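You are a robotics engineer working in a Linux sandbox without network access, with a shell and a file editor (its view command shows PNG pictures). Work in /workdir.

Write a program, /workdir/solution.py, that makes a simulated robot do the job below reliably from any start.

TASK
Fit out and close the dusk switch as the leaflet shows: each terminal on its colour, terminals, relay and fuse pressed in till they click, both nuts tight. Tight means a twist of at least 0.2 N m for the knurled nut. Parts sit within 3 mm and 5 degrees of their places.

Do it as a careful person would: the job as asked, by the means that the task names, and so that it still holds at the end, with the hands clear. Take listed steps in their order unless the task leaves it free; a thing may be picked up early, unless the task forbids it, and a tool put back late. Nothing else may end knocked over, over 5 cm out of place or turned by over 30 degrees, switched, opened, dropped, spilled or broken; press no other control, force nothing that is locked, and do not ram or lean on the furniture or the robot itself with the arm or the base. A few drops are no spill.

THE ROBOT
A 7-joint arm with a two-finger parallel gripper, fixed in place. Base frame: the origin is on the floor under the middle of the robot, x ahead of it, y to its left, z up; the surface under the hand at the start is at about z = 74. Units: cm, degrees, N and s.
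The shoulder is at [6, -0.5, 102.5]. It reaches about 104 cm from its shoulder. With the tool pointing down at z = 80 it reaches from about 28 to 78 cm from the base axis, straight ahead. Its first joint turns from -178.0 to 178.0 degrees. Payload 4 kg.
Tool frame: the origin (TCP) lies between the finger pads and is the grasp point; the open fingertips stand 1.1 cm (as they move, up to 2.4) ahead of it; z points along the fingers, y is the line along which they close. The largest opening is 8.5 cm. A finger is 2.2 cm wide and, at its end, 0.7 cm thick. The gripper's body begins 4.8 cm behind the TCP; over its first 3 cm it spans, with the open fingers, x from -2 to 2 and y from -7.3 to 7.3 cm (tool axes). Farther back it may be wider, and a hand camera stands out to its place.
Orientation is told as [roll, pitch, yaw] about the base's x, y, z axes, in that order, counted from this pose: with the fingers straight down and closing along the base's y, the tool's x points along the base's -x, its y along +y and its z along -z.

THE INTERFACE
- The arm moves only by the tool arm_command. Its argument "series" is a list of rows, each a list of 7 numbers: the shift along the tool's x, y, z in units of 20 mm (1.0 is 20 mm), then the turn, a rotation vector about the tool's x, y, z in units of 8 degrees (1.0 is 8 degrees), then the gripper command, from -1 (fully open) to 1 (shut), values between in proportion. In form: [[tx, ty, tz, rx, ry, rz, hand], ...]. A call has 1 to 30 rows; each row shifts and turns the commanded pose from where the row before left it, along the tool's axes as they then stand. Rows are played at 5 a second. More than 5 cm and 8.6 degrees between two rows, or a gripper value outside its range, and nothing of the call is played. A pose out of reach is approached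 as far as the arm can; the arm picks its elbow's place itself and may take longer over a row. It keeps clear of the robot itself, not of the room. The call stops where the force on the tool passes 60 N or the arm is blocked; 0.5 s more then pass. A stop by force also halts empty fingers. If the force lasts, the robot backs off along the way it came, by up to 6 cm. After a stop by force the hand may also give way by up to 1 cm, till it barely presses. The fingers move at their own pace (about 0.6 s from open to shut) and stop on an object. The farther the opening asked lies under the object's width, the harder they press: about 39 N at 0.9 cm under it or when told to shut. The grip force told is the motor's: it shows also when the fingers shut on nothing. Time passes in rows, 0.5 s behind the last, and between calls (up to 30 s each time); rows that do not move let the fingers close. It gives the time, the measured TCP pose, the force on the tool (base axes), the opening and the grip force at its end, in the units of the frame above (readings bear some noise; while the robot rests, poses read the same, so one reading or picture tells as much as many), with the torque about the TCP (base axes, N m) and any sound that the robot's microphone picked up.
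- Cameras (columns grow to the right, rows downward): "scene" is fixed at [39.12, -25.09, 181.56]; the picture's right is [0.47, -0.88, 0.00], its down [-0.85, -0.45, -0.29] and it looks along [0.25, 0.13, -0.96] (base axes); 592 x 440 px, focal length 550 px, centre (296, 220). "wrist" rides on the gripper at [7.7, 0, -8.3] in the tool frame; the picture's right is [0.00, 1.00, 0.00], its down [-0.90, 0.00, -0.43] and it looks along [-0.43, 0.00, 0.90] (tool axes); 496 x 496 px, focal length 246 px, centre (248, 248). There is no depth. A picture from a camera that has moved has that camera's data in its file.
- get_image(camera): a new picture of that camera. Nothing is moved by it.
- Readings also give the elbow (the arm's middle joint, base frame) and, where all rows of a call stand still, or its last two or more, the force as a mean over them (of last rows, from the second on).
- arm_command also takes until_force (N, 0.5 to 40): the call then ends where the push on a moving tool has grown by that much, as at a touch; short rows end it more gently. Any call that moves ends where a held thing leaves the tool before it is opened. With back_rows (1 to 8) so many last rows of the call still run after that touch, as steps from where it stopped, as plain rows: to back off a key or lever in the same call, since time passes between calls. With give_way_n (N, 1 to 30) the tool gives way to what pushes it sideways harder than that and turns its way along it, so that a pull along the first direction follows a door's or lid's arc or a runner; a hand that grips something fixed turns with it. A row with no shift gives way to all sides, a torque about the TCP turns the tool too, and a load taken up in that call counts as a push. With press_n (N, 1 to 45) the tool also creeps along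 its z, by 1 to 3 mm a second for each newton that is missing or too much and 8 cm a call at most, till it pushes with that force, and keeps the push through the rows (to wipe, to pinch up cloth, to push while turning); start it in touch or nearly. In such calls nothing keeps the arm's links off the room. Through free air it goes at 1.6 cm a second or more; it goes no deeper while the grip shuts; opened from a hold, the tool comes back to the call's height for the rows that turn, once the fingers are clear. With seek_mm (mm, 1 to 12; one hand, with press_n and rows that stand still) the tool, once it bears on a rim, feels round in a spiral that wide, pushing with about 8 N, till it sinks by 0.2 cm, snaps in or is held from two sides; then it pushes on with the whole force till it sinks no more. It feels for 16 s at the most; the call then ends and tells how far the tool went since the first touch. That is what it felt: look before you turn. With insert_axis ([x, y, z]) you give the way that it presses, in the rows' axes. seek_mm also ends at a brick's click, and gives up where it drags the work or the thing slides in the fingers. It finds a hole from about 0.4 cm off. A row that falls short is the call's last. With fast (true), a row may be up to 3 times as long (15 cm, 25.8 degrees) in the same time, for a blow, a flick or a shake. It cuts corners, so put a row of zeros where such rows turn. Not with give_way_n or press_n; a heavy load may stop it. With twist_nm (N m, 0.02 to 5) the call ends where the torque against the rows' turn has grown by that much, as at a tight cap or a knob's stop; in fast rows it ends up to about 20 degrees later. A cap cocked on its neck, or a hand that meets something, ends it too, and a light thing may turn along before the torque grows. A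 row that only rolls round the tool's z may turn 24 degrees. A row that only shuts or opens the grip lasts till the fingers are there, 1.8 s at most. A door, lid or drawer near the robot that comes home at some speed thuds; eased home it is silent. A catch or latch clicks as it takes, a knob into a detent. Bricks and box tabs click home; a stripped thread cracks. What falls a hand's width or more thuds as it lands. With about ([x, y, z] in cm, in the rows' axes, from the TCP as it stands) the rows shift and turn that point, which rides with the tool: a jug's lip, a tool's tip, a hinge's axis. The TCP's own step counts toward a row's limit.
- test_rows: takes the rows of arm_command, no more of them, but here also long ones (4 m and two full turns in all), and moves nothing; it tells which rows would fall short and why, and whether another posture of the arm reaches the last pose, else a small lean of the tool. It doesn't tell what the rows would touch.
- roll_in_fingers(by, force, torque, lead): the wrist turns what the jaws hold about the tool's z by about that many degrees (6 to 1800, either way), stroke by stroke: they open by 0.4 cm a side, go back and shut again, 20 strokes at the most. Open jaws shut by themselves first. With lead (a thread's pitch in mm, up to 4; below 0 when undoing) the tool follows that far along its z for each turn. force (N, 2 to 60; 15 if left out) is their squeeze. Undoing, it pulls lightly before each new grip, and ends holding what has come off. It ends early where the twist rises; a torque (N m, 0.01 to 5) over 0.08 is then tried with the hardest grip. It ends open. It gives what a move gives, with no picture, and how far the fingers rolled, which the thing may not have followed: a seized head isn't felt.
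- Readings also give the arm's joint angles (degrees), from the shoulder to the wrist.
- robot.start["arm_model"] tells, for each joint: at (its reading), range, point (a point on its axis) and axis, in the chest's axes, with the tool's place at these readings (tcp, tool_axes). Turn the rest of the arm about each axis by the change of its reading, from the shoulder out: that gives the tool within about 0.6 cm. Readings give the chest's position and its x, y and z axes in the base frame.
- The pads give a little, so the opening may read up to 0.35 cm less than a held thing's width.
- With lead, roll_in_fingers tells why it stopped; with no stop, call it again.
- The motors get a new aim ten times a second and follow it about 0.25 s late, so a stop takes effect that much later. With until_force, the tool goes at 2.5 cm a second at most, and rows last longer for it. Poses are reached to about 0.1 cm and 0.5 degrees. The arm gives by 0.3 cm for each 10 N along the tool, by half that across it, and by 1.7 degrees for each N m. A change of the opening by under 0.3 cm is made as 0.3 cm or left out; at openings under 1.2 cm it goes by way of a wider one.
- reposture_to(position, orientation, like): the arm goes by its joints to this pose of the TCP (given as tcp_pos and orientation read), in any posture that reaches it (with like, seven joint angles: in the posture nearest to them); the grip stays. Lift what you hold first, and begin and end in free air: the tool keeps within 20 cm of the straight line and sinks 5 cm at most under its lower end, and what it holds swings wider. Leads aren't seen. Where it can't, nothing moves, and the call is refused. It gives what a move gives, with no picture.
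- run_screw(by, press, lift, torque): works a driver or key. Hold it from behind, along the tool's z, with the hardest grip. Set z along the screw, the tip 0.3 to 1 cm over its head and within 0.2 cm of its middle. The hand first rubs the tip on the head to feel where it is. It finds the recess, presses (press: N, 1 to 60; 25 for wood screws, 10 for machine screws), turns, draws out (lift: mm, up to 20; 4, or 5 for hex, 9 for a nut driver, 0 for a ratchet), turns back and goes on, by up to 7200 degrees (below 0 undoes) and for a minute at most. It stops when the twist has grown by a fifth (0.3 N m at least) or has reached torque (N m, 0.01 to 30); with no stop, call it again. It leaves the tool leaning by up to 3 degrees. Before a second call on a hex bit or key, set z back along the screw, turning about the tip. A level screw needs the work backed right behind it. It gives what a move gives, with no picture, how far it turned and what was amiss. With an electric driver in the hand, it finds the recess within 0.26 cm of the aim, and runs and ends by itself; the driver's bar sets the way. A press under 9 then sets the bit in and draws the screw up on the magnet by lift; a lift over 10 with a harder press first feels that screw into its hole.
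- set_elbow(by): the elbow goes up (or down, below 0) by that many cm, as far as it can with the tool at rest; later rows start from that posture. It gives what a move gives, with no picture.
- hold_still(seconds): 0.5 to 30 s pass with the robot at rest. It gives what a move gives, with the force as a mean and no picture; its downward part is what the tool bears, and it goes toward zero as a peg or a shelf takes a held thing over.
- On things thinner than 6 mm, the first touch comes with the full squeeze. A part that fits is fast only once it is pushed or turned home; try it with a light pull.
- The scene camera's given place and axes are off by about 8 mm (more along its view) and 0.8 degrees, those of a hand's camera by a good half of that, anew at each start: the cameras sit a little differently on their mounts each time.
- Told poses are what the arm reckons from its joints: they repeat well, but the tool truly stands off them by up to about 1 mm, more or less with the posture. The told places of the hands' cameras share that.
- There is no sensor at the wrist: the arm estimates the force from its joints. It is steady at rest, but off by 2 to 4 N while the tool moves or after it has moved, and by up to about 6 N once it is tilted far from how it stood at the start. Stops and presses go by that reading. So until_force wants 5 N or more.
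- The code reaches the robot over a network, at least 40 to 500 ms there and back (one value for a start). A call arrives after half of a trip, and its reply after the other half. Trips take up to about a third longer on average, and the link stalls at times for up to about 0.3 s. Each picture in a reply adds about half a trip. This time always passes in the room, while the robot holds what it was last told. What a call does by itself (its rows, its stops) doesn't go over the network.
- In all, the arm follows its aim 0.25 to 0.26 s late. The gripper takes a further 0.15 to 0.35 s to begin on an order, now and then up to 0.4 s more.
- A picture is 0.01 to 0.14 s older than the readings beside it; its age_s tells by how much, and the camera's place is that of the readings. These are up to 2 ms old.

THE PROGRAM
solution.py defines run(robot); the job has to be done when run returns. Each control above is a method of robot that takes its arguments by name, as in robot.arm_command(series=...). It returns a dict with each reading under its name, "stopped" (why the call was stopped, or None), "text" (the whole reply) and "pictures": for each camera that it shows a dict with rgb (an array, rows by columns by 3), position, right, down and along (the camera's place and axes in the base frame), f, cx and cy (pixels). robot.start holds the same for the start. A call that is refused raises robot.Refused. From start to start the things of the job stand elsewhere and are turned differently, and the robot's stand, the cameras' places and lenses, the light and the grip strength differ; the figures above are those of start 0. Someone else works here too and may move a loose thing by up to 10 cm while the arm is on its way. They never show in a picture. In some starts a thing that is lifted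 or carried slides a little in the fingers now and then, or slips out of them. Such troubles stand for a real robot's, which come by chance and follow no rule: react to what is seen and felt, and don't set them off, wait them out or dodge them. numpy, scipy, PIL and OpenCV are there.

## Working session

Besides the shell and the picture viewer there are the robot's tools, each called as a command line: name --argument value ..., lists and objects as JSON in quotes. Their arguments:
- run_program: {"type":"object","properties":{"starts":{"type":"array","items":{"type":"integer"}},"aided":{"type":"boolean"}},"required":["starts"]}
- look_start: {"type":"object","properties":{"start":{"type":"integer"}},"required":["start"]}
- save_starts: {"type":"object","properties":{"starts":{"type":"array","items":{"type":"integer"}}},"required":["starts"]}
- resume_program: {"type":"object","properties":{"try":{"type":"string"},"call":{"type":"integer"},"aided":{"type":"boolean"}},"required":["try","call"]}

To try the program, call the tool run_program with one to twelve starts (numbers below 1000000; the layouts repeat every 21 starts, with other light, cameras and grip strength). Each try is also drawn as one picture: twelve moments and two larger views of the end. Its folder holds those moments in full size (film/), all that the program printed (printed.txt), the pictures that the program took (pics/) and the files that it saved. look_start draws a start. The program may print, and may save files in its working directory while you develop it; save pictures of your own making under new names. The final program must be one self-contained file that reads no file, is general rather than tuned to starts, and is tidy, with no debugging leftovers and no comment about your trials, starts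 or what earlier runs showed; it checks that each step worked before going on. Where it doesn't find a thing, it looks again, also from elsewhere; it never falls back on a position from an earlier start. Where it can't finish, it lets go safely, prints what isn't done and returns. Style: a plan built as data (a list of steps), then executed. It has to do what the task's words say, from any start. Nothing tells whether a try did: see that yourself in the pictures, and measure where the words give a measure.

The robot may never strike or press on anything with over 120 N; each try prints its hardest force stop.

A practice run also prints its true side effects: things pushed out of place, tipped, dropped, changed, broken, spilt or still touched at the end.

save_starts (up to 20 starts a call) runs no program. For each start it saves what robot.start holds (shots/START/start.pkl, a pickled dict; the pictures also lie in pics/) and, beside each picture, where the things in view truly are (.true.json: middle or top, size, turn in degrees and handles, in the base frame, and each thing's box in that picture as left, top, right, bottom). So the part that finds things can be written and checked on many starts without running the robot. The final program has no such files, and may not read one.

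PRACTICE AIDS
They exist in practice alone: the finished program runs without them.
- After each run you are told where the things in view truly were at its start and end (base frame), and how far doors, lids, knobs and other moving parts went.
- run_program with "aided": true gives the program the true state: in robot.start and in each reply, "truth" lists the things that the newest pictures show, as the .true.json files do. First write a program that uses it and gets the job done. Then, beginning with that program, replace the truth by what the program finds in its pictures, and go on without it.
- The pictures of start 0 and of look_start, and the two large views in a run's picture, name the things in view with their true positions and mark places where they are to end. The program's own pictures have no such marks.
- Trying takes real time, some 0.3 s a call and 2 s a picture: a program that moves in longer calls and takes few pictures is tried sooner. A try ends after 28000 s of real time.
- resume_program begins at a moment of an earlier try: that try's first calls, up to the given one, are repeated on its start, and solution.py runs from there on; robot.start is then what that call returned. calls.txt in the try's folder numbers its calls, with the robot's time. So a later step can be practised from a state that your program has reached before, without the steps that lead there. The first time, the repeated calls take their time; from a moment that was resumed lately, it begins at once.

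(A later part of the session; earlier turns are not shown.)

```bash
cd /workdir; cat src/a_geom.py src/b_zkinds.py src/c_vision.py
```

```text
# ----------------------------------------------------------------------------- geometry
X, Y, Z = np.eye(3)
TABLE = 74.0


def unit(v):
    return np.asarray(v, float) / np.linalg.norm(v)


def pose(R=None, t=(0, 0, 0)):
    T = np.eye(4)
    if R is not None:
        T[:3, :3] = R
    T[:3, 3] = t
    return T


def shift(*t):
    return pose(None, np.ravel(t))


def turn(axis, degrees):
    return pose(Rotation.from_rotvec(np.asarray(axis) * np.radians(degrees)).as_matrix())


def flat_pose(x, y, z, yaw):
    return shift(x, y, z) @ turn(Z, yaw)


def inv(T):
    return pose(T[:3, :3].T, -T[:3, :3].T @ T[:3, 3])


def apply(T, points):
    return np.asarray(points, float) @ T[:3, :3].T + T[:3, 3]


def nudge(T, d):
    """T shifted by d[:3] and turned about its own origin by the rotation vector d[3:] (outer axes)."""
    return pose(Rotation.from_rotvec(d[3:]).as_matrix() @ T[:3, :3], T[:3, 3] + d[:3])


def gap(A, B):
    """Distance (cm) and angle (degrees) between two poses."""
    cosine = (np.trace(A[:3, :3].T @ B[:3, :3]) - 1) / 2
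    return np.linalg.norm(A[:3, 3] - B[:3, 3]), np.degrees(np.arccos(np.clip(cosine, -1, 1)))


def heading(v):
    return np.degrees(np.arctan2(v[1], v[0]))


def lean(T):
    """Degrees between a pose's z axis and the vertical."""
    return np.degrees(np.arccos(np.clip(T[2, 2], -1, 1)))


def is_level(T):
    """Whether one of a pose's axes stands upright."""
    return np.abs(T[2, :3]).max() > np.cos(np.radians(0.5))


def turn_onto(T, direction):
    """T turned about its origin by the least angle that lays one of its axes along the direction."""
    along = direction @ T[:3, :3]
    nearest = np.abs(along).argmax()
    rotation = Rotation.align_vectors([direction], [np.sign(along[nearest]) * T[:3, nearest]])[0]
    return pose(rotation.as_matrix() @ T[:3, :3], T[:3, 3])


def box(x0, x1, y0, y1, z0, z1):
    lo, hi = np.sort([[x0, y0, z0], [x1, y1, z1]], axis=0)
    return np.r_[(lo + hi) / 2, (hi - lo) / 2, 0]


def block(x, y, wx, wy, z0, z1):
    return box(x - wx / 2, x + wx / 2, y - wy / 2, y + wy / 2, z0, z1)


def rod(x, y, radius, z0, z1):
    return np.r_[x, y, (z0 + z1) / 2, radius, radius, (z1 - z0) / 2, 1]


def loop(points):
    points = np.asarray(points, float)
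    return np.stack([points, np.roll(points, -1, 0)], 1)


def rectangle(x, y, wx, wy, z):
    return loop([(x + i * wx / 2, y + j * wy / 2, z) for i, j in ((-1, -1), (1, -1), (1, 1), (-1, 1))])


def circle(x, y, radius, z):
    a = np.linspace(0, 2 * np.pi, 24, endpoint=False)
    return loop(np.c_[x + radius * np.cos(a), y + radius * np.sin(a), np.full(24, z)])


def outline(solid):
    """The edges of a box or the two rims of a rod."""
    x, y, z, hx, hy, hz, is_rod = solid
    if is_rod:
        return np.r_[circle(x, y, hx, z - hz), circle(x, y, hx, z + hz)]
    low, high = (rectangle(x, y, 2 * hx, 2 * hy, z + s * hz) for s in (-1, 1))
    return np.r_[low, high, np.stack([low[:, 0], high[:, 0]], 1)]


def prism(*profiles):
    """The edges of a body that is given by level cuts, each a list of its corners."""
    rings = [np.array(profile, float) for profile in profiles]
    return np.concatenate([loop(ring) for ring in rings] + [np.stack(pair, 1) for pair in zip(rings, rings[1:])])


class Shape:
    """A rigid thing: boxes and upright rods that fill it, and the edges that a camera can see on it."""

    def __init__(self, solids, edges=None, marks=(), spacing=0.15):
        self.solids = np.array(solids)
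        self.spacing = spacing
        self.edges = np.concatenate([*(map(outline, self.solids) if edges is None else edges), *marks])
        along = self.edges[:, 1] - self.edges[:, 0]
        lengths = np.linalg.norm(along, axis=1)
        counts = np.maximum(1, np.round(lengths / spacing - 1)).astype(int)
        self.owner = np.repeat(np.arange(len(counts)), counts)
        self.part = np.concatenate([np.arange(1, n + 1) / (n + 1) for n in counts])
        self.points = self.edges[self.owner, 0] + self.part[:, None] * along[self.owner]
        self.tangents = (along / lengths[:, None])[self.owner]
        self.corners = np.unique(np.concatenate([outline(s)[:, 0] for s in self.solids]), axis=0)
        self.probes = np.r_[self.points, self.corners]
        self.low, self.high = self.corners.min(0), self.corners.max(0)
        self.middle, self.radius = (self.low + self.high) / 2, np.linalg.norm(self.high - self.low) / 2

    def hides(self, eye, points, shrink=0.02):
        """Which points lie behind the shape as seen from the eye (all in the shape's frame)."""
        start = (eye - self.solids[:, :3])[None]
        ray = (points - eye)[:, None] + 1e-9
        half = self.solids[None, :, 3:6] - shrink
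        a, b = (-half - start) / ray, (half - start) / ray
        near, far = np.minimum(a, b).max(2), np.maximum(a, b).min(2)
        qa = (ray[..., :2] ** 2).sum(2)
        qb = (ray[..., :2] * start[..., :2]).sum(2)
        root = np.sqrt(np.maximum(qb ** 2 - qa * ((start[..., :2] ** 2).sum(2) - half[..., 0] ** 2), 0))
        is_rod = self.solids[:, 6] > 0
        near = np.where(is_rod, np.maximum(near, (-qb - root) / qa), near)
        far = np.where(is_rod, np.minimum(far, (-qb + root) / qa), far)
        return ((near < far) & (near < 1) & (far > 0)).any(1)

    def distance(self, points):
        """Distance of points from the shape, negative inside."""
        d = np.abs(points[:, None] - self.solids[None, :, :3])
        is_rod = self.solids[:, 6] > 0
        d[:, is_rod, 0] = np.hypot(d[:, is_rod, 0], d[:, is_rod, 1])
        d[:, is_rod, 1] = -1e3
        d -= self.solids[None, :, 3:6]
        return (np.linalg.norm(np.maximum(d, 0), axis=2) + np.minimum(d.max(2), 0)).min(1)

    def nearest(self, points, enough):
        """The least distance of the points from the shape, counted up to enough."""
        near = points[(np.abs(points - self.middle) < self.high - self.middle + enough).all(1)]
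        return self.distance(near).min(initial=enough) if len(near) else enough

    def seen_from(self, eye):
        """Points and tangents of the edges in sight, with the contours of rods."""
        points, tangents = [self.points], [self.tangents]
        for x, y, z, r, _, hz, _ in self.solids[self.solids[:, 6] > 0]:
            away = np.hypot(eye[0] - x, eye[1] - y)
            heights = z + np.arange(self.spacing - hz, hz - self.spacing / 2, self.spacing)
            for side in (-1, 1) if away > 2 * r else ():
                a = np.arctan2(eye[1] - y, eye[0] - x) + side * np.arccos(r / away)
                points.append(np.outer(heights, Z) + [x + r * np.cos(a), y + r * np.sin(a), 0])
                tangents.append(np.tile(Z, (len(heights), 1)))
        points, tangents = np.concatenate(points), np.concatenate(tangents)
        keep = ~self.hides(eye, points)
        return points[keep], tangents[keep]
# ----------------------------------------------------------------------------- the loose parts and how to hold them
@dataclass
class Grasps:
    """Ways to hold a part: tool poses in its frame, the widths held, and how firm each hold is (0 to 1)."""
    tools: np.ndarray
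    widths: np.ndarray
    firmness: np.ndarray


@dataclass(eq=False)
class Kind:
    """A sort of loose part. Its z points up when it is fitted.

    body is its main solid, twins are the turns that leave it the same, and handles are pairs of opposite faces,
    each as a frame whose y is the line to close along and the half sizes of the block between them. sides are the
    axes that can point up as it is laid on the table, and entry is how deep it goes into its seat.
    """
    shape: Shape
    body: np.ndarray
    twins: list
    handles: list
    sides: list
    entry: float

    def skin(self):
        """Points spread evenly over the body, and their normals scaled by the area each stands for."""
        corners = outline(self.body)[:, 0]
        hull = ConvexHull(corners)
        triangles = corners[hull.simplices]
        areas = np.linalg.norm(np.cross(triangles[:, 1] - triangles[:, 0], triangles[:, 2] - triangles[:, 0]), axis=1)
        count, rng = 260, np.random.default_rng(0)
        which = np.searchsorted(np.cumsum(areas), (np.arange(count) + 0.5) / count * areas.sum())
        points = np.einsum('nk,nkj->nj', rng.dirichlet(np.ones(3), count), triangles[which])
        return points, hull.equations[which, :3] * hull.area / count

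    def same(self, A, B, distance, angle):
        """Whether two poses of the part differ by less than so much, its symmetries allowed for."""
        if len(self.twins) > 2:
            return gap(A, B)[0] < distance and lean(inv(A) @ B) < angle
        return any(np.less(gap(A @ twin, B), (distance, angle)).all() for twin in self.twins)

    def grasps(self):
        found = []
        for frame, half in self.handles:
            narrow = bool(half[0] < 0.2)
            face = np.array(list(itertools.product(np.linspace(-0.9, 0.9, 10), [0], np.linspace(-0.9, 0.9, 10)))) * half
            full = min(1, 2.2 * 1.9 / (4 * half[0] * half[2]))
            for flip, angle in itertools.product((0, 180), range(0, 360, 15 if narrow else 5)):
                aim = turn(Z, flip) @ turn(Y, angle)
                across, _, along = (face @ aim[:3, :3]).T
                sides = (0, -0.3, 0.3, -0.6, 0.6) if not narrow else (0, -0.7, 0.7) if angle % 90 else (0,)
                for side, depth in itertools.product(sides, along.min() + np.r_[[0.5] * narrow, np.arange(0.6, 2.7, 0.15)]):
                    covered = (np.abs(across - side) < 1.1) & (along < depth)
                    if covered.mean() > 0.25 * full and depth < along.max() + 0.4:
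                        askew = np.linalg.norm(face[covered].mean(0))
                        found.append((frame @ aim @ shift(side, 0, depth - fingertip(2 * half[1])), 2 * half[1],
                                      min(1, covered.mean() / full) - 0.1 * askew - 0.1 * abs(side)))
        tools, widths, firmness = map(np.array, zip(*found))
        free = np.ones(len(tools), bool)
        for x, side in itertools.product((-1.1, 1.1), (-1, 1)):
            corner = np.c_[np.full(len(tools), x), side * (widths / 2 + 0.3), fingertip(widths), np.ones(len(tools))]
            free &= self.shape.distance(np.einsum('nij,nj->ni', tools, corner)[:, :3]) > 0.15
        return Grasps(tools[free], widths[free], firmness[free])


def flat_handles(body, *axes):
    frames = {'x': turn(Z, 90), 'y': np.eye(4), 'z': turn(X, 90)}
    return [(frames[axis], np.abs(body[3:6] @ frames[axis][:3, :3])) for axis in axes]


def round_handles(solid):
    return [(shift(solid[:3]) @ turn(Z, angle), np.array([0.15, solid[3], solid[5]])) for angle in range(0, 180, 15)]


def block_kind(shape, body, twins, axes, sides, entry):
    return Kind(shape, body, twins, flat_handles(body, *axes), sides, entry)


HALF_TURNS = [np.eye(4), turn(Z, 180)]
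TERMINAL_KIND = block_kind(TERMINAL, block(0, 0, 1.2, 2.6, -1.5, 1.5), HALF_TURNS, 'xyz', [X, -X, Y, -Y], 0.9)
RELAY_KIND = block_kind(RELAY, RELAY.solids[0], [np.eye(4)], 'xy', [X, -X, Y, -Y], 1.0)
FUSE_KIND = block_kind(FUSE, FUSE.solids[0], HALF_TURNS, 'xy', [Y, -Y], 1.02)
GROMMET_KIND = block_kind(GROMMET, block(0, 0, 1.3, 2.4, -0.98, 0.98), HALF_TURNS, 'xyz', [X, -X, Y, -Y], 2.03)
NUT_KIND = Kind(NUT, NUT.solids[0], [turn(Z, angle) for angle in range(0, 360, 15)], round_handles(NUT.solids[0]),
                [apply(turn(Z, angle) @ turn(Y, tilt), Z) for tilt in (55, 105) for angle in range(0, 360, 30)], 1.35)
LID_KIND = Kind(LID, LID.solids[0], HALF_TURNS, round_handles(LID.solids[1]), [], 2.15)


@dataclass(eq=False)
class Part:
    name: str
    kind: Kind
    colour: str


PARTS = {part.name: part for part in [
    *(Part(f'{colour} terminal', TERMINAL_KIND, colour) for colour in ('yellow', 'black', 'red')),
    Part('relay', RELAY_KIND, 'blue'), Part('fuse', FUSE_KIND, 'green'), Part('lid', LID_KIND, 'pale'),
    *(Part(f'{which} grommet', GROMMET_KIND, 'black') for which in ('first', 'second')),
    *(Part(f'{which} nut', NUT_KIND, 'yellow') for which in ('first', 'second'))]}
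# ----------------------------------------------------------------------------- pictures and edge fitting
FLAT = (3, 3, 0, 0, 0, 0.5)
LEVEL = (1, 1, 0.3, 0, 0, 0.5)
FREE = (1, 1, 1, 0.5, 0.5, 0.5)

# Conditions on log(red / green), log(green / blue) and log(brightness) that all have to be positive.
TINTS = {
    'red': lambda a, b, v: [(a - 0.6 * b - 0.25) / 0.1],
    'yellow': lambda a, b, v: [np.maximum((b - 0.54) / 0.1, np.minimum((v - 0.62) / 0.1, 0.3)), (b - 1.2 * a + 0.1) / 0.1],
    'green': lambda a, b, v: [(-a - 0.04) / 0.06, (b + 0.02) / 0.06],
    'blue': lambda a, b, v: [(-b - 0.1) / 0.05, (-a - 0.04) / 0.06],
    'black': lambda a, b, v: [(0.16 - a - b - 0.05 * np.minimum(v + 1, 0)) / 0.07, (0.1 - v) / 0.3,
                              (a + 0.17) / 0.06, (b + 0.17) / 0.06],
    'pale': lambda a, b, v: [(0.18 - a - b) / 0.08, (v + 0.3) / 0.3, (a + b + 0.25) / 0.08],
    'board': lambda a, b, v: [(b - 0.215) / 0.05, (v + 0.4) / 0.3],
}


@dataclass
class Thing:
    name: str
    shape: Shape
    pose: np.ndarray
    views: tuple = ()


class Camera:
    """What is learnt about the hand camera: its true seat against the told one, and its colour cast."""

    def __init__(self):
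        self.seat = np.eye(4)
        self.grey = np.full(3, 128.0)

    def balance(self, views, table_points, blockers=()):
        """Takes the colour of a neutral grey from the wood of the table."""
        wood = [sample(view.rgb, view.pixels(table_points)[None])[0, in_sight(view, table_points, blockers)] for view in views]
        self.grey = np.median(np.concatenate(wood), axis=0) * (0.82, 0.94, 1.13)


class View:
    """One picture of the hand camera."""

    def __init__(self, picture, camera, tool, opening):
        axes = np.array([picture['right'], picture['down'], picture['along']], float).T
        self.told = pose(Rotation.from_matrix(axes).as_matrix(), picture['position'])
        self.camera, self.tool = camera, tool
        self.f, self.centre = picture['f'], np.array([picture['cx'], picture['cy']]) - 0.5
        self.rgb = cv2.GaussianBlur(picture['rgb'].astype(np.float32), (0, 0), 0.6)
        self.tints, self.novelty = {}, 1
        self.free = np.zeros(self.rgb.shape[:2], np.uint8)
        self.free[3:int(self.centre[1] + 0.34 * self.f), 3:-3] = 1
        between = int(min(opening / 2, 1.5) * self.f / 13)
        self.free[3:int(self.centre[1] + 0.62 * self.f), int(self.centre[0]) - between:int(self.centre[0]) + between + 2] = 1
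        for solid in finger_solids(opening):
            grown = solid + [0, 0, 0, 0.1, 0.1, 0.1, 0]
            corners = self.pixels(apply(tool, outline(grown).reshape(-1, 3)))
            cv2.fillConvexPoly(self.free, cv2.convexHull(np.round(corners).astype(np.int32)), 0)

    @property
    def pose(self):
        return self.told @ self.camera.seat

    @property
    def eye(self):
        return self.pose[:3, 3]

    def pixels(self, points):
        P = apply(inv(self.pose), points)
        return P[..., :2] / np.maximum(P[..., 2:], 0.1) * self.f + self.centre

    def shows(self, pixels):
        u, v = np.moveaxis(np.clip(np.round(pixels), 0, np.array(self.free.shape[::-1]) - 1).astype(int), -1, 0)
        return self.free[v, u] > 0

    def tint(self, colour):
        """How surely each pixel has that colour, from -1 to 1; 0 where the hand hides it."""
        key = (colour, *self.camera.grey)
        if key not in self.tints:
            r, g, b = np.moveaxis(np.log(self.rgb / self.camera.grey + 0.04), 2, 0)
            sure = np.clip(np.min(TINTS[colour](r - g, g - b, g), axis=0), -1, 1)
            self.tints[key] = (np.minimum(sure, self.novelty) * self.free).astype(np.float32)
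        return self.tints[key]

    def grain(self):
        """The direction of the edge at each pixel, as cosine and sine of twice its angle; faint edges count less."""
        grey = np.log(self.rgb + 10).mean(2)
        du, dv = cv2.Sobel(grey, -1, 1, 0) / 8, cv2.Sobel(grey, -1, 0, 1) / 8
        slope = np.hypot(du, dv) + 1e-6
        return np.dstack([dv * dv - du * du, -2 * du * dv]) * (np.minimum(slope / 0.05, 1) * self.free / slope ** 2)[..., None]

    def discount(self, earlier, then, now):
        """Leaves a colour only to what has changed in the case since a like picture; then and now are its poses."""
        square = rectangle(0, 0, 12, 12, 2.5)[:, 0]
        warp = cv2.getPerspectiveTransform(*np.float32([earlier.pixels(apply(then, square)), self.pixels(apply(now, square))]))
        before, free = (cv2.warpPerspective(image, warp, self.free.shape[::-1]) for image in (earlier.rgb, earlier.free))
        before, after, near = np.log(before + 6), np.log(self.rgb + 6), np.ones((2, 2))
        change = np.maximum(after - cv2.dilate(before, near), cv2.erode(before, near) - after).max(2)
        self.tints, self.novelty = {}, np.clip((change - 0.18) / 0.08, -1, 1) * free

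    def find_edges(self, pixels, normals, reach):
        """Offset along each normal to the most likely colour edge, and that edge's contrast."""
        steps = np.arange(-reach - 1, reach + 1.01, 0.5)
        lines = pixels[:, None] + steps[None, :, None] * normals[:, None]
        across = normals[:, None, ::-1] * [-1, 1]
        profile = sum(sample(self.rgb, lines + k * across, cv2.INTER_CUBIC) for k in (-1, 0, 1)) / 3
        slope = np.linalg.norm(profile[:, 2:] - profile[:, :-2], axis=2)
        before, here, after = slope[:, :-2], slope[:, 1:-1], slope[:, 2:]
        merit = here * (here >= after) * (here > before) * np.exp(-1.5 * (steps[2:-2] / reach) ** 2)
        at = np.arange(len(merit)), merit.argmax(1)
        fine = 0.25 * (before[at] - after[at]) / np.minimum(before[at] - 2 * here[at] + after[at], -1e-6)
        return steps[2:-2][at[1]] + np.clip(fine, -0.5, 0.5), here[at] * (merit[at] > 0)


def sample(image, pixels, method=cv2.INTER_LINEAR):
    """Image values at pixels given as an array of rows by columns by 2."""
    return cv2.remap(image, pixels.astype(np.float32), None, method, borderMode=cv2.BORDER_REPLICATE)


def in_sight(view, points, blockers):
    seen = view.shows(view.pixels(points))
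    for thing in blockers:
        back = inv(thing.pose)
        seen[seen] = ~thing.shape.hides(apply(back, view.eye), apply(back, points[seen]))
    return seen


def match_edges(shape, T, view, reach, blockers):
    """The shape's edge points in sight, their normals in the picture, offsets to picture edges and contrasts."""
    points, tangents = shape.seen_from(apply(inv(T), view.eye))
    points, tangents = apply(T, points), tangents @ T[:3, :3].T
    pixels = view.pixels(points)
    along = view.pixels(points + 0.1 * tangents) - pixels
    length = np.linalg.norm(along, axis=1)
    keep = in_sight(view, points, blockers) & (length * np.linalg.norm(points - view.eye, axis=1) > 0.03 * view.f)
    if not keep.any():
        return np.zeros((0, 3)), np.zeros((0, 2)), np.zeros(0), np.zeros(0)
    normals = along[keep, ::-1] * [-1, 1] / length[keep, None]
    return points[keep], normals, *view.find_edges(pixels[keep], normals, reach)


def edge_support(shape, T, views, blockers=()):
    """The share of the shape's edges in sight that the pictures bear out (0 to 1)."""
    matches = [match_edges(shape, T, view, 2, blockers) for view in views]
    offsets, contrasts = (np.concatenate([m[k] for m in matches]) for k in (2, 3))
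    return float((np.exp(-offsets ** 2) * np.clip((contrasts - 2) / 6, 0, 1)).sum() / max(len(offsets), 30))


def edges_traced(shape, T, view):
    """How much of the picture's edges the shape accounts for, each counted once (in pixels of a broad line)."""
    points, normals, offsets, contrasts = match_edges(shape, T, view, 2, ())
    traced = np.zeros(view.free.shape, np.float32)
    u, v = np.round(view.pixels(points) + offsets[:, None] * normals).astype(int).T
    np.maximum.at(traced, (v, u), np.exp(-offsets ** 2) * np.clip((contrasts - 2) / 6, 0, 1))
    return float(cv2.dilate(traced, np.ones((5, 5))).sum())


def fit_edges(shape, T, views, freedom, reaches=(4, 3, 2, 2, 1.5), blockers=(), axes=np.eye(3), calibrate=False):
    """Moves the pose till the shape's edges lie on those of the pictures.

    freedom is the expected error of the pose along and about the given axes (cm, radians); with calibrate the
    camera's seat is fitted as well.
    """
    basis = np.kron(np.eye(2), axes) * freedom
    seat_basis = np.diag([1, 1, 1, 0.02, 0.02, 0.02]) * calibrate
    total = np.zeros(12)
    for reach in reaches:
        rows, offsets, weights = [], [], []
        for view in views:
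            points, normals, offset, contrast = match_edges(shape, T, view, reach, blockers)
            local = apply(inv(view.pose), points)
            pull = np.c_[normals, -(normals * local[:, :2]).sum(1) / local[:, 2]] * view.f / local[:, 2:]
            outer = pull @ view.pose[:3, :3].T
            rows.append(np.c_[np.c_[outer, np.cross(points - T[:3, 3], outer)] @ basis,
                              -np.c_[pull, np.cross(local, pull)] @ seat_basis])
            offsets.append(offset)
            weights.append(np.clip((contrast - 3) / 25, 0, 1))
        J, offsets, weights = map(np.concatenate, (rows, offsets, weights))
        step = np.zeros(12)
        for scale in (reach, reach / 2, reach / 4, reach / 4):
            w = weights / (1 + ((offsets - J @ step) / scale) ** 2) / reach
            step = np.linalg.solve((J.T * w) @ J + np.eye(12), (J.T * w) @ offsets - total)
        total += step
        T = nudge(T, basis @ step[:6])
        if calibrate:
            views[0].camera.seat = views[0].camera.seat @ nudge(np.eye(4), seat_basis @ step[6:])
    return T
```

```bash
cd /workdir; cat dev/tsight3.py; cat src/d_arm.py
```

```text
from tsight import *
import sys
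k0=int(sys.argv[1]); FILES=sorted(glob.glob('../runs/02[1-7]*/sight_*.pkl'))[k0::2]
OUT=[]
for f in FILES:
    d=load(f); v=d['view']; part=PARTS[d['part']]; sh=part.kind.shape; tool=d['tool']; T0=tool@d['before']
    x,p=true_of(d,T0)
    if not x: continue
    up=way_up(tool); upright=np.c_[np.cross(tool[:3,1],up),tool[:3,1],up]
    fits=[fit_edges(sh,shift(-s*up)@T0,[v],fr,re,axes=upright if s else tool[:3,:3]) for _,s,fr,re in HELD_FITS]
    err=[((np.array(x['centre'])-apply(T,sh.middle))@tool[:3,:3]) for T in [T0]+fits]
    col=part.colour
    OUT.append(dict(f=f,part=d['part'],host=d['host'],err=np.array(err),tilt=x['tilt'],leans=[lean(T) for T in [T0]+fits],
      moves=np.array([(T-T0)[:3,3]@tool[:3,:3] for T in fits]),ups=np.array([(T-T0)[:3,3]@up for T in fits]),turns=[gap(T,T0)[1] for T in fits],
      traced=np.array([edges_traced(sh,T,v) for T in fits]),edge=np.array([edge_support(sh,T,[v]) for T in fits]),
      skin=np.array([skin_support(part.kind,T,[v],col,()) for T in fits]),ring=np.array([colour_support(part.kind,T,[v],col) for T in fits])))
pickle.dump(OUT,open(f'/tmp/sights{k0}.pkl','wb'))
# ----------------------------------------------------------------------------- the arm
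DOWN = turn(Y, 180)
CAMERA_IN_TOOL = shift(7.69, 0, -8.29) @ turn(Y, -25.47) @ turn(Z, 90)
WIDE_OPEN = 8.5
OUTWARD_GIVE = 0.009
ROCKING = np.array([0, 0, 0, -0.15, 0, 0.15, 0.15, 0, -0.15, 0])


class Trouble(Exception):
    """A step didn't work out; it may be tried again."""


class NoWay(Trouble):
    """The arm has no free way to a pose; nothing was moved."""


def spin(axes, angles):
    """Rotation matrices about one axis by many angles (radians)."""
    return Rotation.from_rotvec(np.multiply.outer(angles, axes)).as_matrix()


class Kinematics:
    """The arm's joints, from the model that the robot tells."""

    def __init__(self, start, world):
        self.world = world
        model = start['arm_model']
        chest = pose(np.array(start['chest axes']).T, start['chest position'])
        self.zero = np.array(model['at'])
        self.limits = np.array(model['range'])
        self.limits[0] = -112, 112
        self.points = apply(chest, model['point'])
        self.axes = np.array([unit(chest[:3, :3] @ axis) for axis in model['axis']])
        self.tool = chest @ pose(Rotation.from_matrix(np.array(model['tool_axes']).T).as_matrix(), model['tcp'])
        self.shoulder = np.r_[self.points[0, :2], self.points[1, 2]]
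        self.upper, self.fore, self.hand = 42.08, 31.43, 30.95

    def forward(self, q):
        """Tool poses, joint points and joint axes for rows of joint angles."""
        T = np.tile(np.eye(4), (len(q), 1, 1))
        points, axes = [], []
        for point, axis, angles in zip(self.points, self.axes, np.radians(q - self.zero).T):
            points.append(T[:, :3, :3] @ point + T[:, :3, 3])
            axes.append(T[:, :3, :3] @ axis)
            step = np.tile(np.eye(4), (len(q), 1, 1))
            step[:, :3, :3] = spin(axis, angles)
            step[:, :3, 3] = point - step[:, :3, :3] @ point
            T = T @ step
        return T @ self.tool, np.stack(points, 1), np.stack(axes, 1)

    def room(self, q):
        """How many degrees each row of joint angles is from the nearest limit."""
        return np.minimum(q - self.limits[:, 0], self.limits[:, 1] - q).min(1)

    def postures(self, T):
        """Elbow-up postures for a tool pose, one for each swing of the elbow, and how awkward each is."""
        swing = np.radians(np.arange(-60, 61, 10))
        span = T[:3, 3] - self.hand * T[:3, 2] - self.shoulder
        far = np.linalg.norm(span)
        bend = (far ** 2 - self.upper ** 2 - self.fore ** 2) / (2 * self.upper * self.fore)
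        if not -0.75 < bend < np.cos(np.radians(16)):
            return np.zeros((len(swing), 7)), np.full(len(swing), np.inf)
        ahead = span / far
        up = unit(Z - ahead[2] * ahead)
        along = (self.upper ** 2 - self.fore ** 2 + far ** 2) / (2 * far)
        elbow = ahead * along + np.sqrt(self.upper ** 2 - along ** 2) * (
            np.outer(np.cos(swing), up) + np.outer(np.sin(swing), np.cross(ahead, up)))
        R, q = np.tile(np.eye(3), (len(swing), 1, 1)), []
        for sense, link in ((1, elbow), (-1, span - elbow), (-1, T[:3, 2])):
            d = np.einsum('nji,nj->ni', R, np.broadcast_to(link, elbow.shape))
            about, off = np.arctan2(d[:, 1], d[:, 0]), np.arctan2(np.hypot(d[:, 0], d[:, 1]), d[:, 2])
            R = R @ spin(Z, about) @ spin(Y, off)
            q += [sense * about, off]
        d = R.transpose(0, 2, 1) @ T[:3, 0]
        q = np.degrees(np.stack(q + [-np.arctan2(-d[:, 1], -d[:, 0])], 1))
        room = self.room(q)
        cost = swing ** 2 + np.exp((12 - room) / 6) + np.exp((18 - q[:, 5]) / 6) + np.exp((bend - 0.95) / 0.04)
        cost += 0.5 * np.radians(q[:, 2]) ** 2 + 0.2 * np.radians(q[:, 4]) ** 2
        elbow += self.shoulder
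        off_walls = np.minimum(self.world.off_walls(elbow), self.world.off_walls(self.shoulder + span))
        return q, np.where((room > 7) & (elbow[:, 2] > TABLE + 25) & (off_walls > 9), cost, np.inf)

    def effort(self, *poses):
        """How awkward it is to pass these poses in one posture; infinite where that can't be done."""
        return self.passage(poses)[1].min()

    def passage(self, poses):
        q, cost = self.postures(poses[0])
        for T in poses[1:]:
            other, other_cost = self.postures(T)
            cost = np.where(np.abs(other - q).max(1) < 75, np.maximum(cost, other_cost), np.inf)
        return q, cost

    def exact(self, q, T):
        """The joint angles near q that put the tool at T."""
        for _ in range(5):
            (now,), (points,), (axes,) = self.forward(q[None])
            error = np.r_[(T[:3, 3] - now[:3, 3]) / 30, Rotation.from_matrix(T[:3, :3] @ now[:3, :3].T).as_rotvec()]
            J = np.r_[np.cross(axes, now[:3, 3] - points).T / 30, axes.T]
            q = q + np.degrees(J.T @ np.linalg.solve(J @ J.T + 1e-4 * np.eye(6), error))
        return q


class World:
    """Where the things stand, as far as they have been seen, and the seats of the parts that are fitted."""

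    def __init__(self):
        self.things = {}
        self.fitted = {}
        self.middle = None

    def put(self, name, shape, T, views=()):
        self.things[name] = Thing(name, shape, T, tuple(views))

    def move(self, name, T):
        """Gives a thing a new pose; what is fitted to the case goes with it."""
        self.things[name].pose = T
        for part, seat in self.fitted.items():
            self.things[part].pose = self.things['case'].pose @ seat

    def mark_fitted(self, part, seat):
        self.fitted[part.name] = seat
        self.put(part.name, part.kind.shape, self.things['case'].pose @ seat)

    def missing(self):
        return [part for part in PARTS.values() if part.name not in self.things]

    def loose(self):
        return [thing for thing in self.others(*self.fitted) if thing.name in PARTS]

    def others(self, *names):
        return [thing for name, thing in self.things.items() if name not in names]

    def off_walls(self, points):
        """How far points are from what may stand behind and beside the table, in whose middle the case is."""
        if self.middle is None:
            return np.full(points.shape[:-1], np.inf)
        off = points - self.middle
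        return np.minimum(36 - off[..., 0], 65 - np.abs(off[..., 1]))

    def at_work(self, points):
        """Which points are on the part of the table where things of the job can be."""
        off = points - self.middle
        in_reach = np.linalg.norm(points[..., :2], axis=-1) < 98
        return in_reach & (points[..., 0] > 25) & (off[..., 0] < 26) & (np.abs(off[..., 1]) < 54)

    def over_case(self, point):
        return bool((np.abs(apply(inv(self.things['case'].pose), point))[:2] < (8.8, 7.1)).all())

    def ground(self, point):
        """The height of the table or board under a point."""
        boards = [thing for thing in self.others() if thing.name.endswith('board')]
        return TABLE + BOARD_TOP * any((np.abs(apply(inv(b.pose), point)) < b.shape.high)[:2].all() for b in boards)

    def clearance(self, shape, T, ignore=(), enough=3.0):
        """The least distance of a shape from the table, the walls and the things, counted up to enough."""
        things, back = self.others(*ignore), inv(T)
        corners = apply(T, shape.corners)
        least = min(enough, corners[:, 2].min() - TABLE, self.off_walls(corners).min())
        middles = np.reshape([apply(back @ thing.pose, thing.shape.middle) for thing in things], (-1, 3))
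        for thing, away in zip(things, shape.distance(middles)):
            if least > -enough / 3 and away - thing.shape.radius < least:
                between = back @ thing.pose
                least = thing.shape.nearest(apply(inv(between), shape.probes), least)
                least = shape.nearest(apply(between, thing.shape.corners), least)
        return least


class Arm:
    """Moves the tool and keeps the newest readings."""

    def __init__(self, robot, world):
        self.robot, self.world = robot, world
        self.kinematics = Kinematics(robot.start, world)
        self.camera = Camera()
        self.reading = robot.start
        self.asked = WIDE_OPEN
        self.load = None
        self.heard = ''
        self.bumps = 0

    @property
    def tool(self):
        R = Rotation.from_euler('xyz', self.reading['orientation'], degrees=True).as_matrix()
        return pose(R, self.reading['tcp_pos']) @ DOWN

    @property
    def opening(self):
        return self.reading['gripper_width']

    @property
    def clicked(self):
        """Whether something has snapped home, and not come out again, since the sounds were last forgotten."""
        return self.heard.rfind('snap') > self.heard.rfind('pop')

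    @property
    def joints(self):
        return np.array(self.reading['joint angles'])

    def call(self, control, **arguments):
        try:
            self.reading = getattr(self.robot, control)(**arguments)
        except self.robot.Refused as refusal:
            raise NoWay(f'{control} was refused: {refusal}') from refusal
        self.heard += str(self.reading.get('heard', ''))
        self.bumps += 'passed its limit' in str(self.reading['stopped'])
        return self.reading

    def play(self, rows, **options):
        """Plays rows of six numbers (cm and degrees in the tool's axes) with the present grip."""
        grip = float(np.clip(1 - 2 * self.asked / WIDE_OPEN, -1, 1))
        series = [[float(v) for v in np.asarray(row) / (2, 2, 2, 8, 8, 8)] + [grip] for row in rows]
        return self.call('arm_command', series=series, **options)

    def rest(self, rows=2, **options):
        return self.play(np.zeros((rows, 6)), **options)

    def grip(self, opening):
        self.asked = float(np.clip(opening, 0, WIDE_OPEN))
        return self.rest(4)

    def line(self, T, step=2.5, **options):
        """Goes straight to a pose by steps of at most that many cm; tells whether it went without a stop."""
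        now = self.tool
        distance, angle = gap(now, T)
        count = int(np.clip(np.ceil(max(distance / step, angle / 5)), 1, 30))
        twist = Rotation.from_matrix(now[:3, :3].T @ T[:3, :3]).as_rotvec() / count
        stride = now[:3, :3].T @ (T[:3, 3] - now[:3, 3]) / count
        rows = [np.r_[Rotation.from_rotvec(-k * twist).apply(stride), np.degrees(twist)] for k in range(count)]
        return not self.play(rows, **options)['stopped']

    def settle(self, T, tolerance=0.06, step=2.5):
        """Goes straight to a pose in free air and corrects what the joints' friction leaves over."""
        for _ in range(4):
            if not self.line(T, step):
                raise Trouble(f"the arm stopped on its way: {self.reading['stopped']}")
            distance, angle = gap(self.tool, T)
            if distance < tolerance and angle < 0.5:
                break
        if distance > 0.3 or angle > 1.5:
            raise Trouble('the arm fell short of a pose')

    def rise(self, height):
        self.line(shift(height * Z) @ self.tool, 1.0)

    def push(self, forces, is_home):
        """Presses along the tool with one force after another till the thing is home; tells whether it is.

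        Under load the arm gives outward, which tips the thing and jams it. So each stage steers back over the
        point of the first touch, and the later ones rock about it.
        """
        touch, outward = self.tool[:3, 3], unit(self.tool[:3, 3] * (1, 1, 0)) @ self.tool[:3, :2]
        rows, steered, borne = np.zeros((len(ROCKING), 6)), np.zeros(6), 0
        for force in forces:
            if not is_home():
                rows[:, :2] = np.outer(ROCKING * (borne > 0), outward)
                rows[0, :2] += apply(inv(self.tool), touch)[:2] - OUTWARD_GIVE * (force - borne) * outward
                self.play(rows, press_n=force)
                steered, borne = steered + rows.sum(0), force
        if borne:
            self.play(np.outer([1 / 3, 1 / 3, 1 / 3, 0, 0], -steered), press_n=2)
        return is_home()

    def clearance(self, T, opening=None, ignore=(), enough=3.0):
        """The room around the hand, and around what it holds, at a tool pose."""
        hand = hand_shape(round(self.opening if opening is None else opening, 1))
        room = self.world.clearance(hand, T, ignore, enough)
        if self.load:
            room = self.world.clearance(self.load.shape, T @ self.load.pose, ignore, room)
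        return room

    def sweep_is_clear(self, q0, q1):
        """Whether the even turn of all joints from one posture to another passes through free air."""
        count = int(np.abs(q1 - q0).max() / 6) + 4
        tools = self.kinematics.forward(np.linspace(q0, q1, count))[0]
        path = tools[:, :3, 3]
        if np.linalg.norm(path - np.linspace(path[0], path[-1], count), axis=1).max() > 16:
            return False
        if path[:, 2].min() < min(path[0, 2], path[-1, 2]) - 4:
            return False
        room = min(2.5, 0.8 * self.clearance(tools[0]), 0.8 * self.clearance(tools[-1]))
        return room > 0.4 and all(self.clearance(T, enough=room) >= room for T in tools[1:-1])

    def low_routes(self, q):
        """Chains of postures from the present one to q that keep the tool on the straight way, or a little over it."""
        kinematics = self.kinematics
        postures = np.linspace(self.joints, q, int(np.abs(q - self.joints).max() / 40) + 2)
        tools = kinematics.forward(postures)[0]
        tools[:, :3, 3] = np.linspace(tools[0, :3, 3], tools[-1, :3, 3], len(tools))
        for rise, first, last in itertools.product((0, 3, 6, 10), (1, 0), (-1, None)):
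            chain = np.reshape([kinematics.exact(posture, shift(rise * Z) @ T)
                                for posture, T in zip(postures[first:last], tools[first:last])], (-1, 7))
            if (kinematics.room(chain) > 5).all() and (chain[:, 5] > 10).all():
                yield [*chain, q]

    def high_routes(self, q):
        """Chains of postures from the present one to q, the shortest first."""
        ends = []
        for posture in (self.joints, q):
            T = self.kinematics.forward(posture[None])[0][0]
            raised = [shift(0, 0, up) @ shift(-inward * unit(T[:3, 3] * (1, 1, 0))) @ T
                      for up, inward in ((7, 2), (14, 8))]
            ends.append([[]] + [[self.kinematics.exact(posture, R)] for R in raised if self.kinematics.effort(R) < np.inf])
        homes = [np.array([np.clip((self.joints[0] + q[0]) / 2, -30, 30), 15, 0, 88, 0, 77, roll])
                 for roll in ((self.joints[6] + q[6]) / 2, 0)]
        for middle in ([], homes[:1], homes[1:]):
            for first, last in itertools.product(*ends):
                yield first + middle + last + [q]

    def travel(self, T, *onward):
        """Goes through free air to T, in a posture that also suits the poses that are to follow; a load is kept low."""
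        postures, costs = self.kinematics.passage((T, *onward))
        costs = costs + np.abs(postures - self.joints).max(1) / 400
        goals = [self.kinematics.exact(postures[k], T) for k in np.argsort(costs)[:min(3, np.isfinite(costs).sum())]]
        for routes, goal in itertools.product([self.low_routes] * bool(self.load) + [self.high_routes], goals):
            for route in routes(goal):
                if all(self.sweep_is_clear(a, b) for a, b in zip([self.joints] + route, route)):
                    with contextlib.suppress(NoWay):
                        for q in route:
                            self.reposture(q)
                        return
        raise NoWay('there is no free way for the arm')

    def go_home(self):
        """Goes to a posture high over the front of the table."""
        q = np.array([np.clip(heading(self.tool[:3, 3]), -30, 30), 15, 0, 88, 0, 77, self.joints[6]])
        self.reposture(q)

    def reposture(self, q):
        """Turns the joints to a posture; a long way that the robot refuses is gone in halves."""
        T = self.kinematics.forward(q[None])[0][0]
        angles = Rotation.from_matrix((T @ DOWN)[:3, :3]).as_euler('xyz', degrees=True)
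        try:
            self.call('reposture_to', position=T[:3, 3].tolist(), orientation=angles.tolist(), like=q.tolist())
        except NoWay:
            if np.abs(q - self.joints).max() < 60:
                raise
            self.reposture((q + self.joints) / 2)
            self.reposture(q)
        if self.reading['stopped'] or gap(self.tool, T)[0] > 1.5:
            raise Trouble(f"the arm didn't arrive: {self.reading['stopped']}")

    def picture(self):
        self.rest(1)
        picture = self.robot.get_image(camera='wrist')['pictures']['wrist']
        return View(picture, self.camera, self.tool, self.opening)

    def view_poses(self, point, bearing, slant, distance, rolls):
        """Tool poses from which the camera sees a point, slanted from the vertical towards a bearing."""
        towards = apply(turn(Z, bearing) @ turn(Y, slant), Z)
        eye = shift(point + distance * towards) @ turn(apply(turn(Z, bearing), Y), slant)
        aims = ((4, 0), (20, 0), (16, 22), (16, -22)) if distance < 30 else ((20, 0),)
        for roll, (pitch, side) in itertools.product(rolls, aims):
            yield eye @ turn(Z, roll) @ DOWN @ turn(Z, 90) @ turn(X, -pitch) @ turn(Y, side) @ inv(CAMERA_IN_TOOL)

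    def look(self, point, bearing, slant, distance, rolls=range(0, 360, 20)):
        """A picture of a point from about that side, or None where the arm can't get there."""
        for slant, distance in ((slant, distance), (slant, distance + 3), (0.6 * slant, distance + 5)):
            options = []
            for T in self.view_poses(np.asarray(point, float), bearing, slant, distance, rolls):
                cost = self.kinematics.effort(T) + gap(self.tool, T)[1] / 60 + (lean(T @ DOWN) / 30) ** 2
                options += [(cost, T)] if cost < np.inf else []
            for _, T in sorted(options, key=lambda option: option[0])[:25]:
                if self.clearance(T) > 2:
                    with contextlib.suppress(NoWay):
                        self.travel(T)
                        return self.picture()
        return None
```

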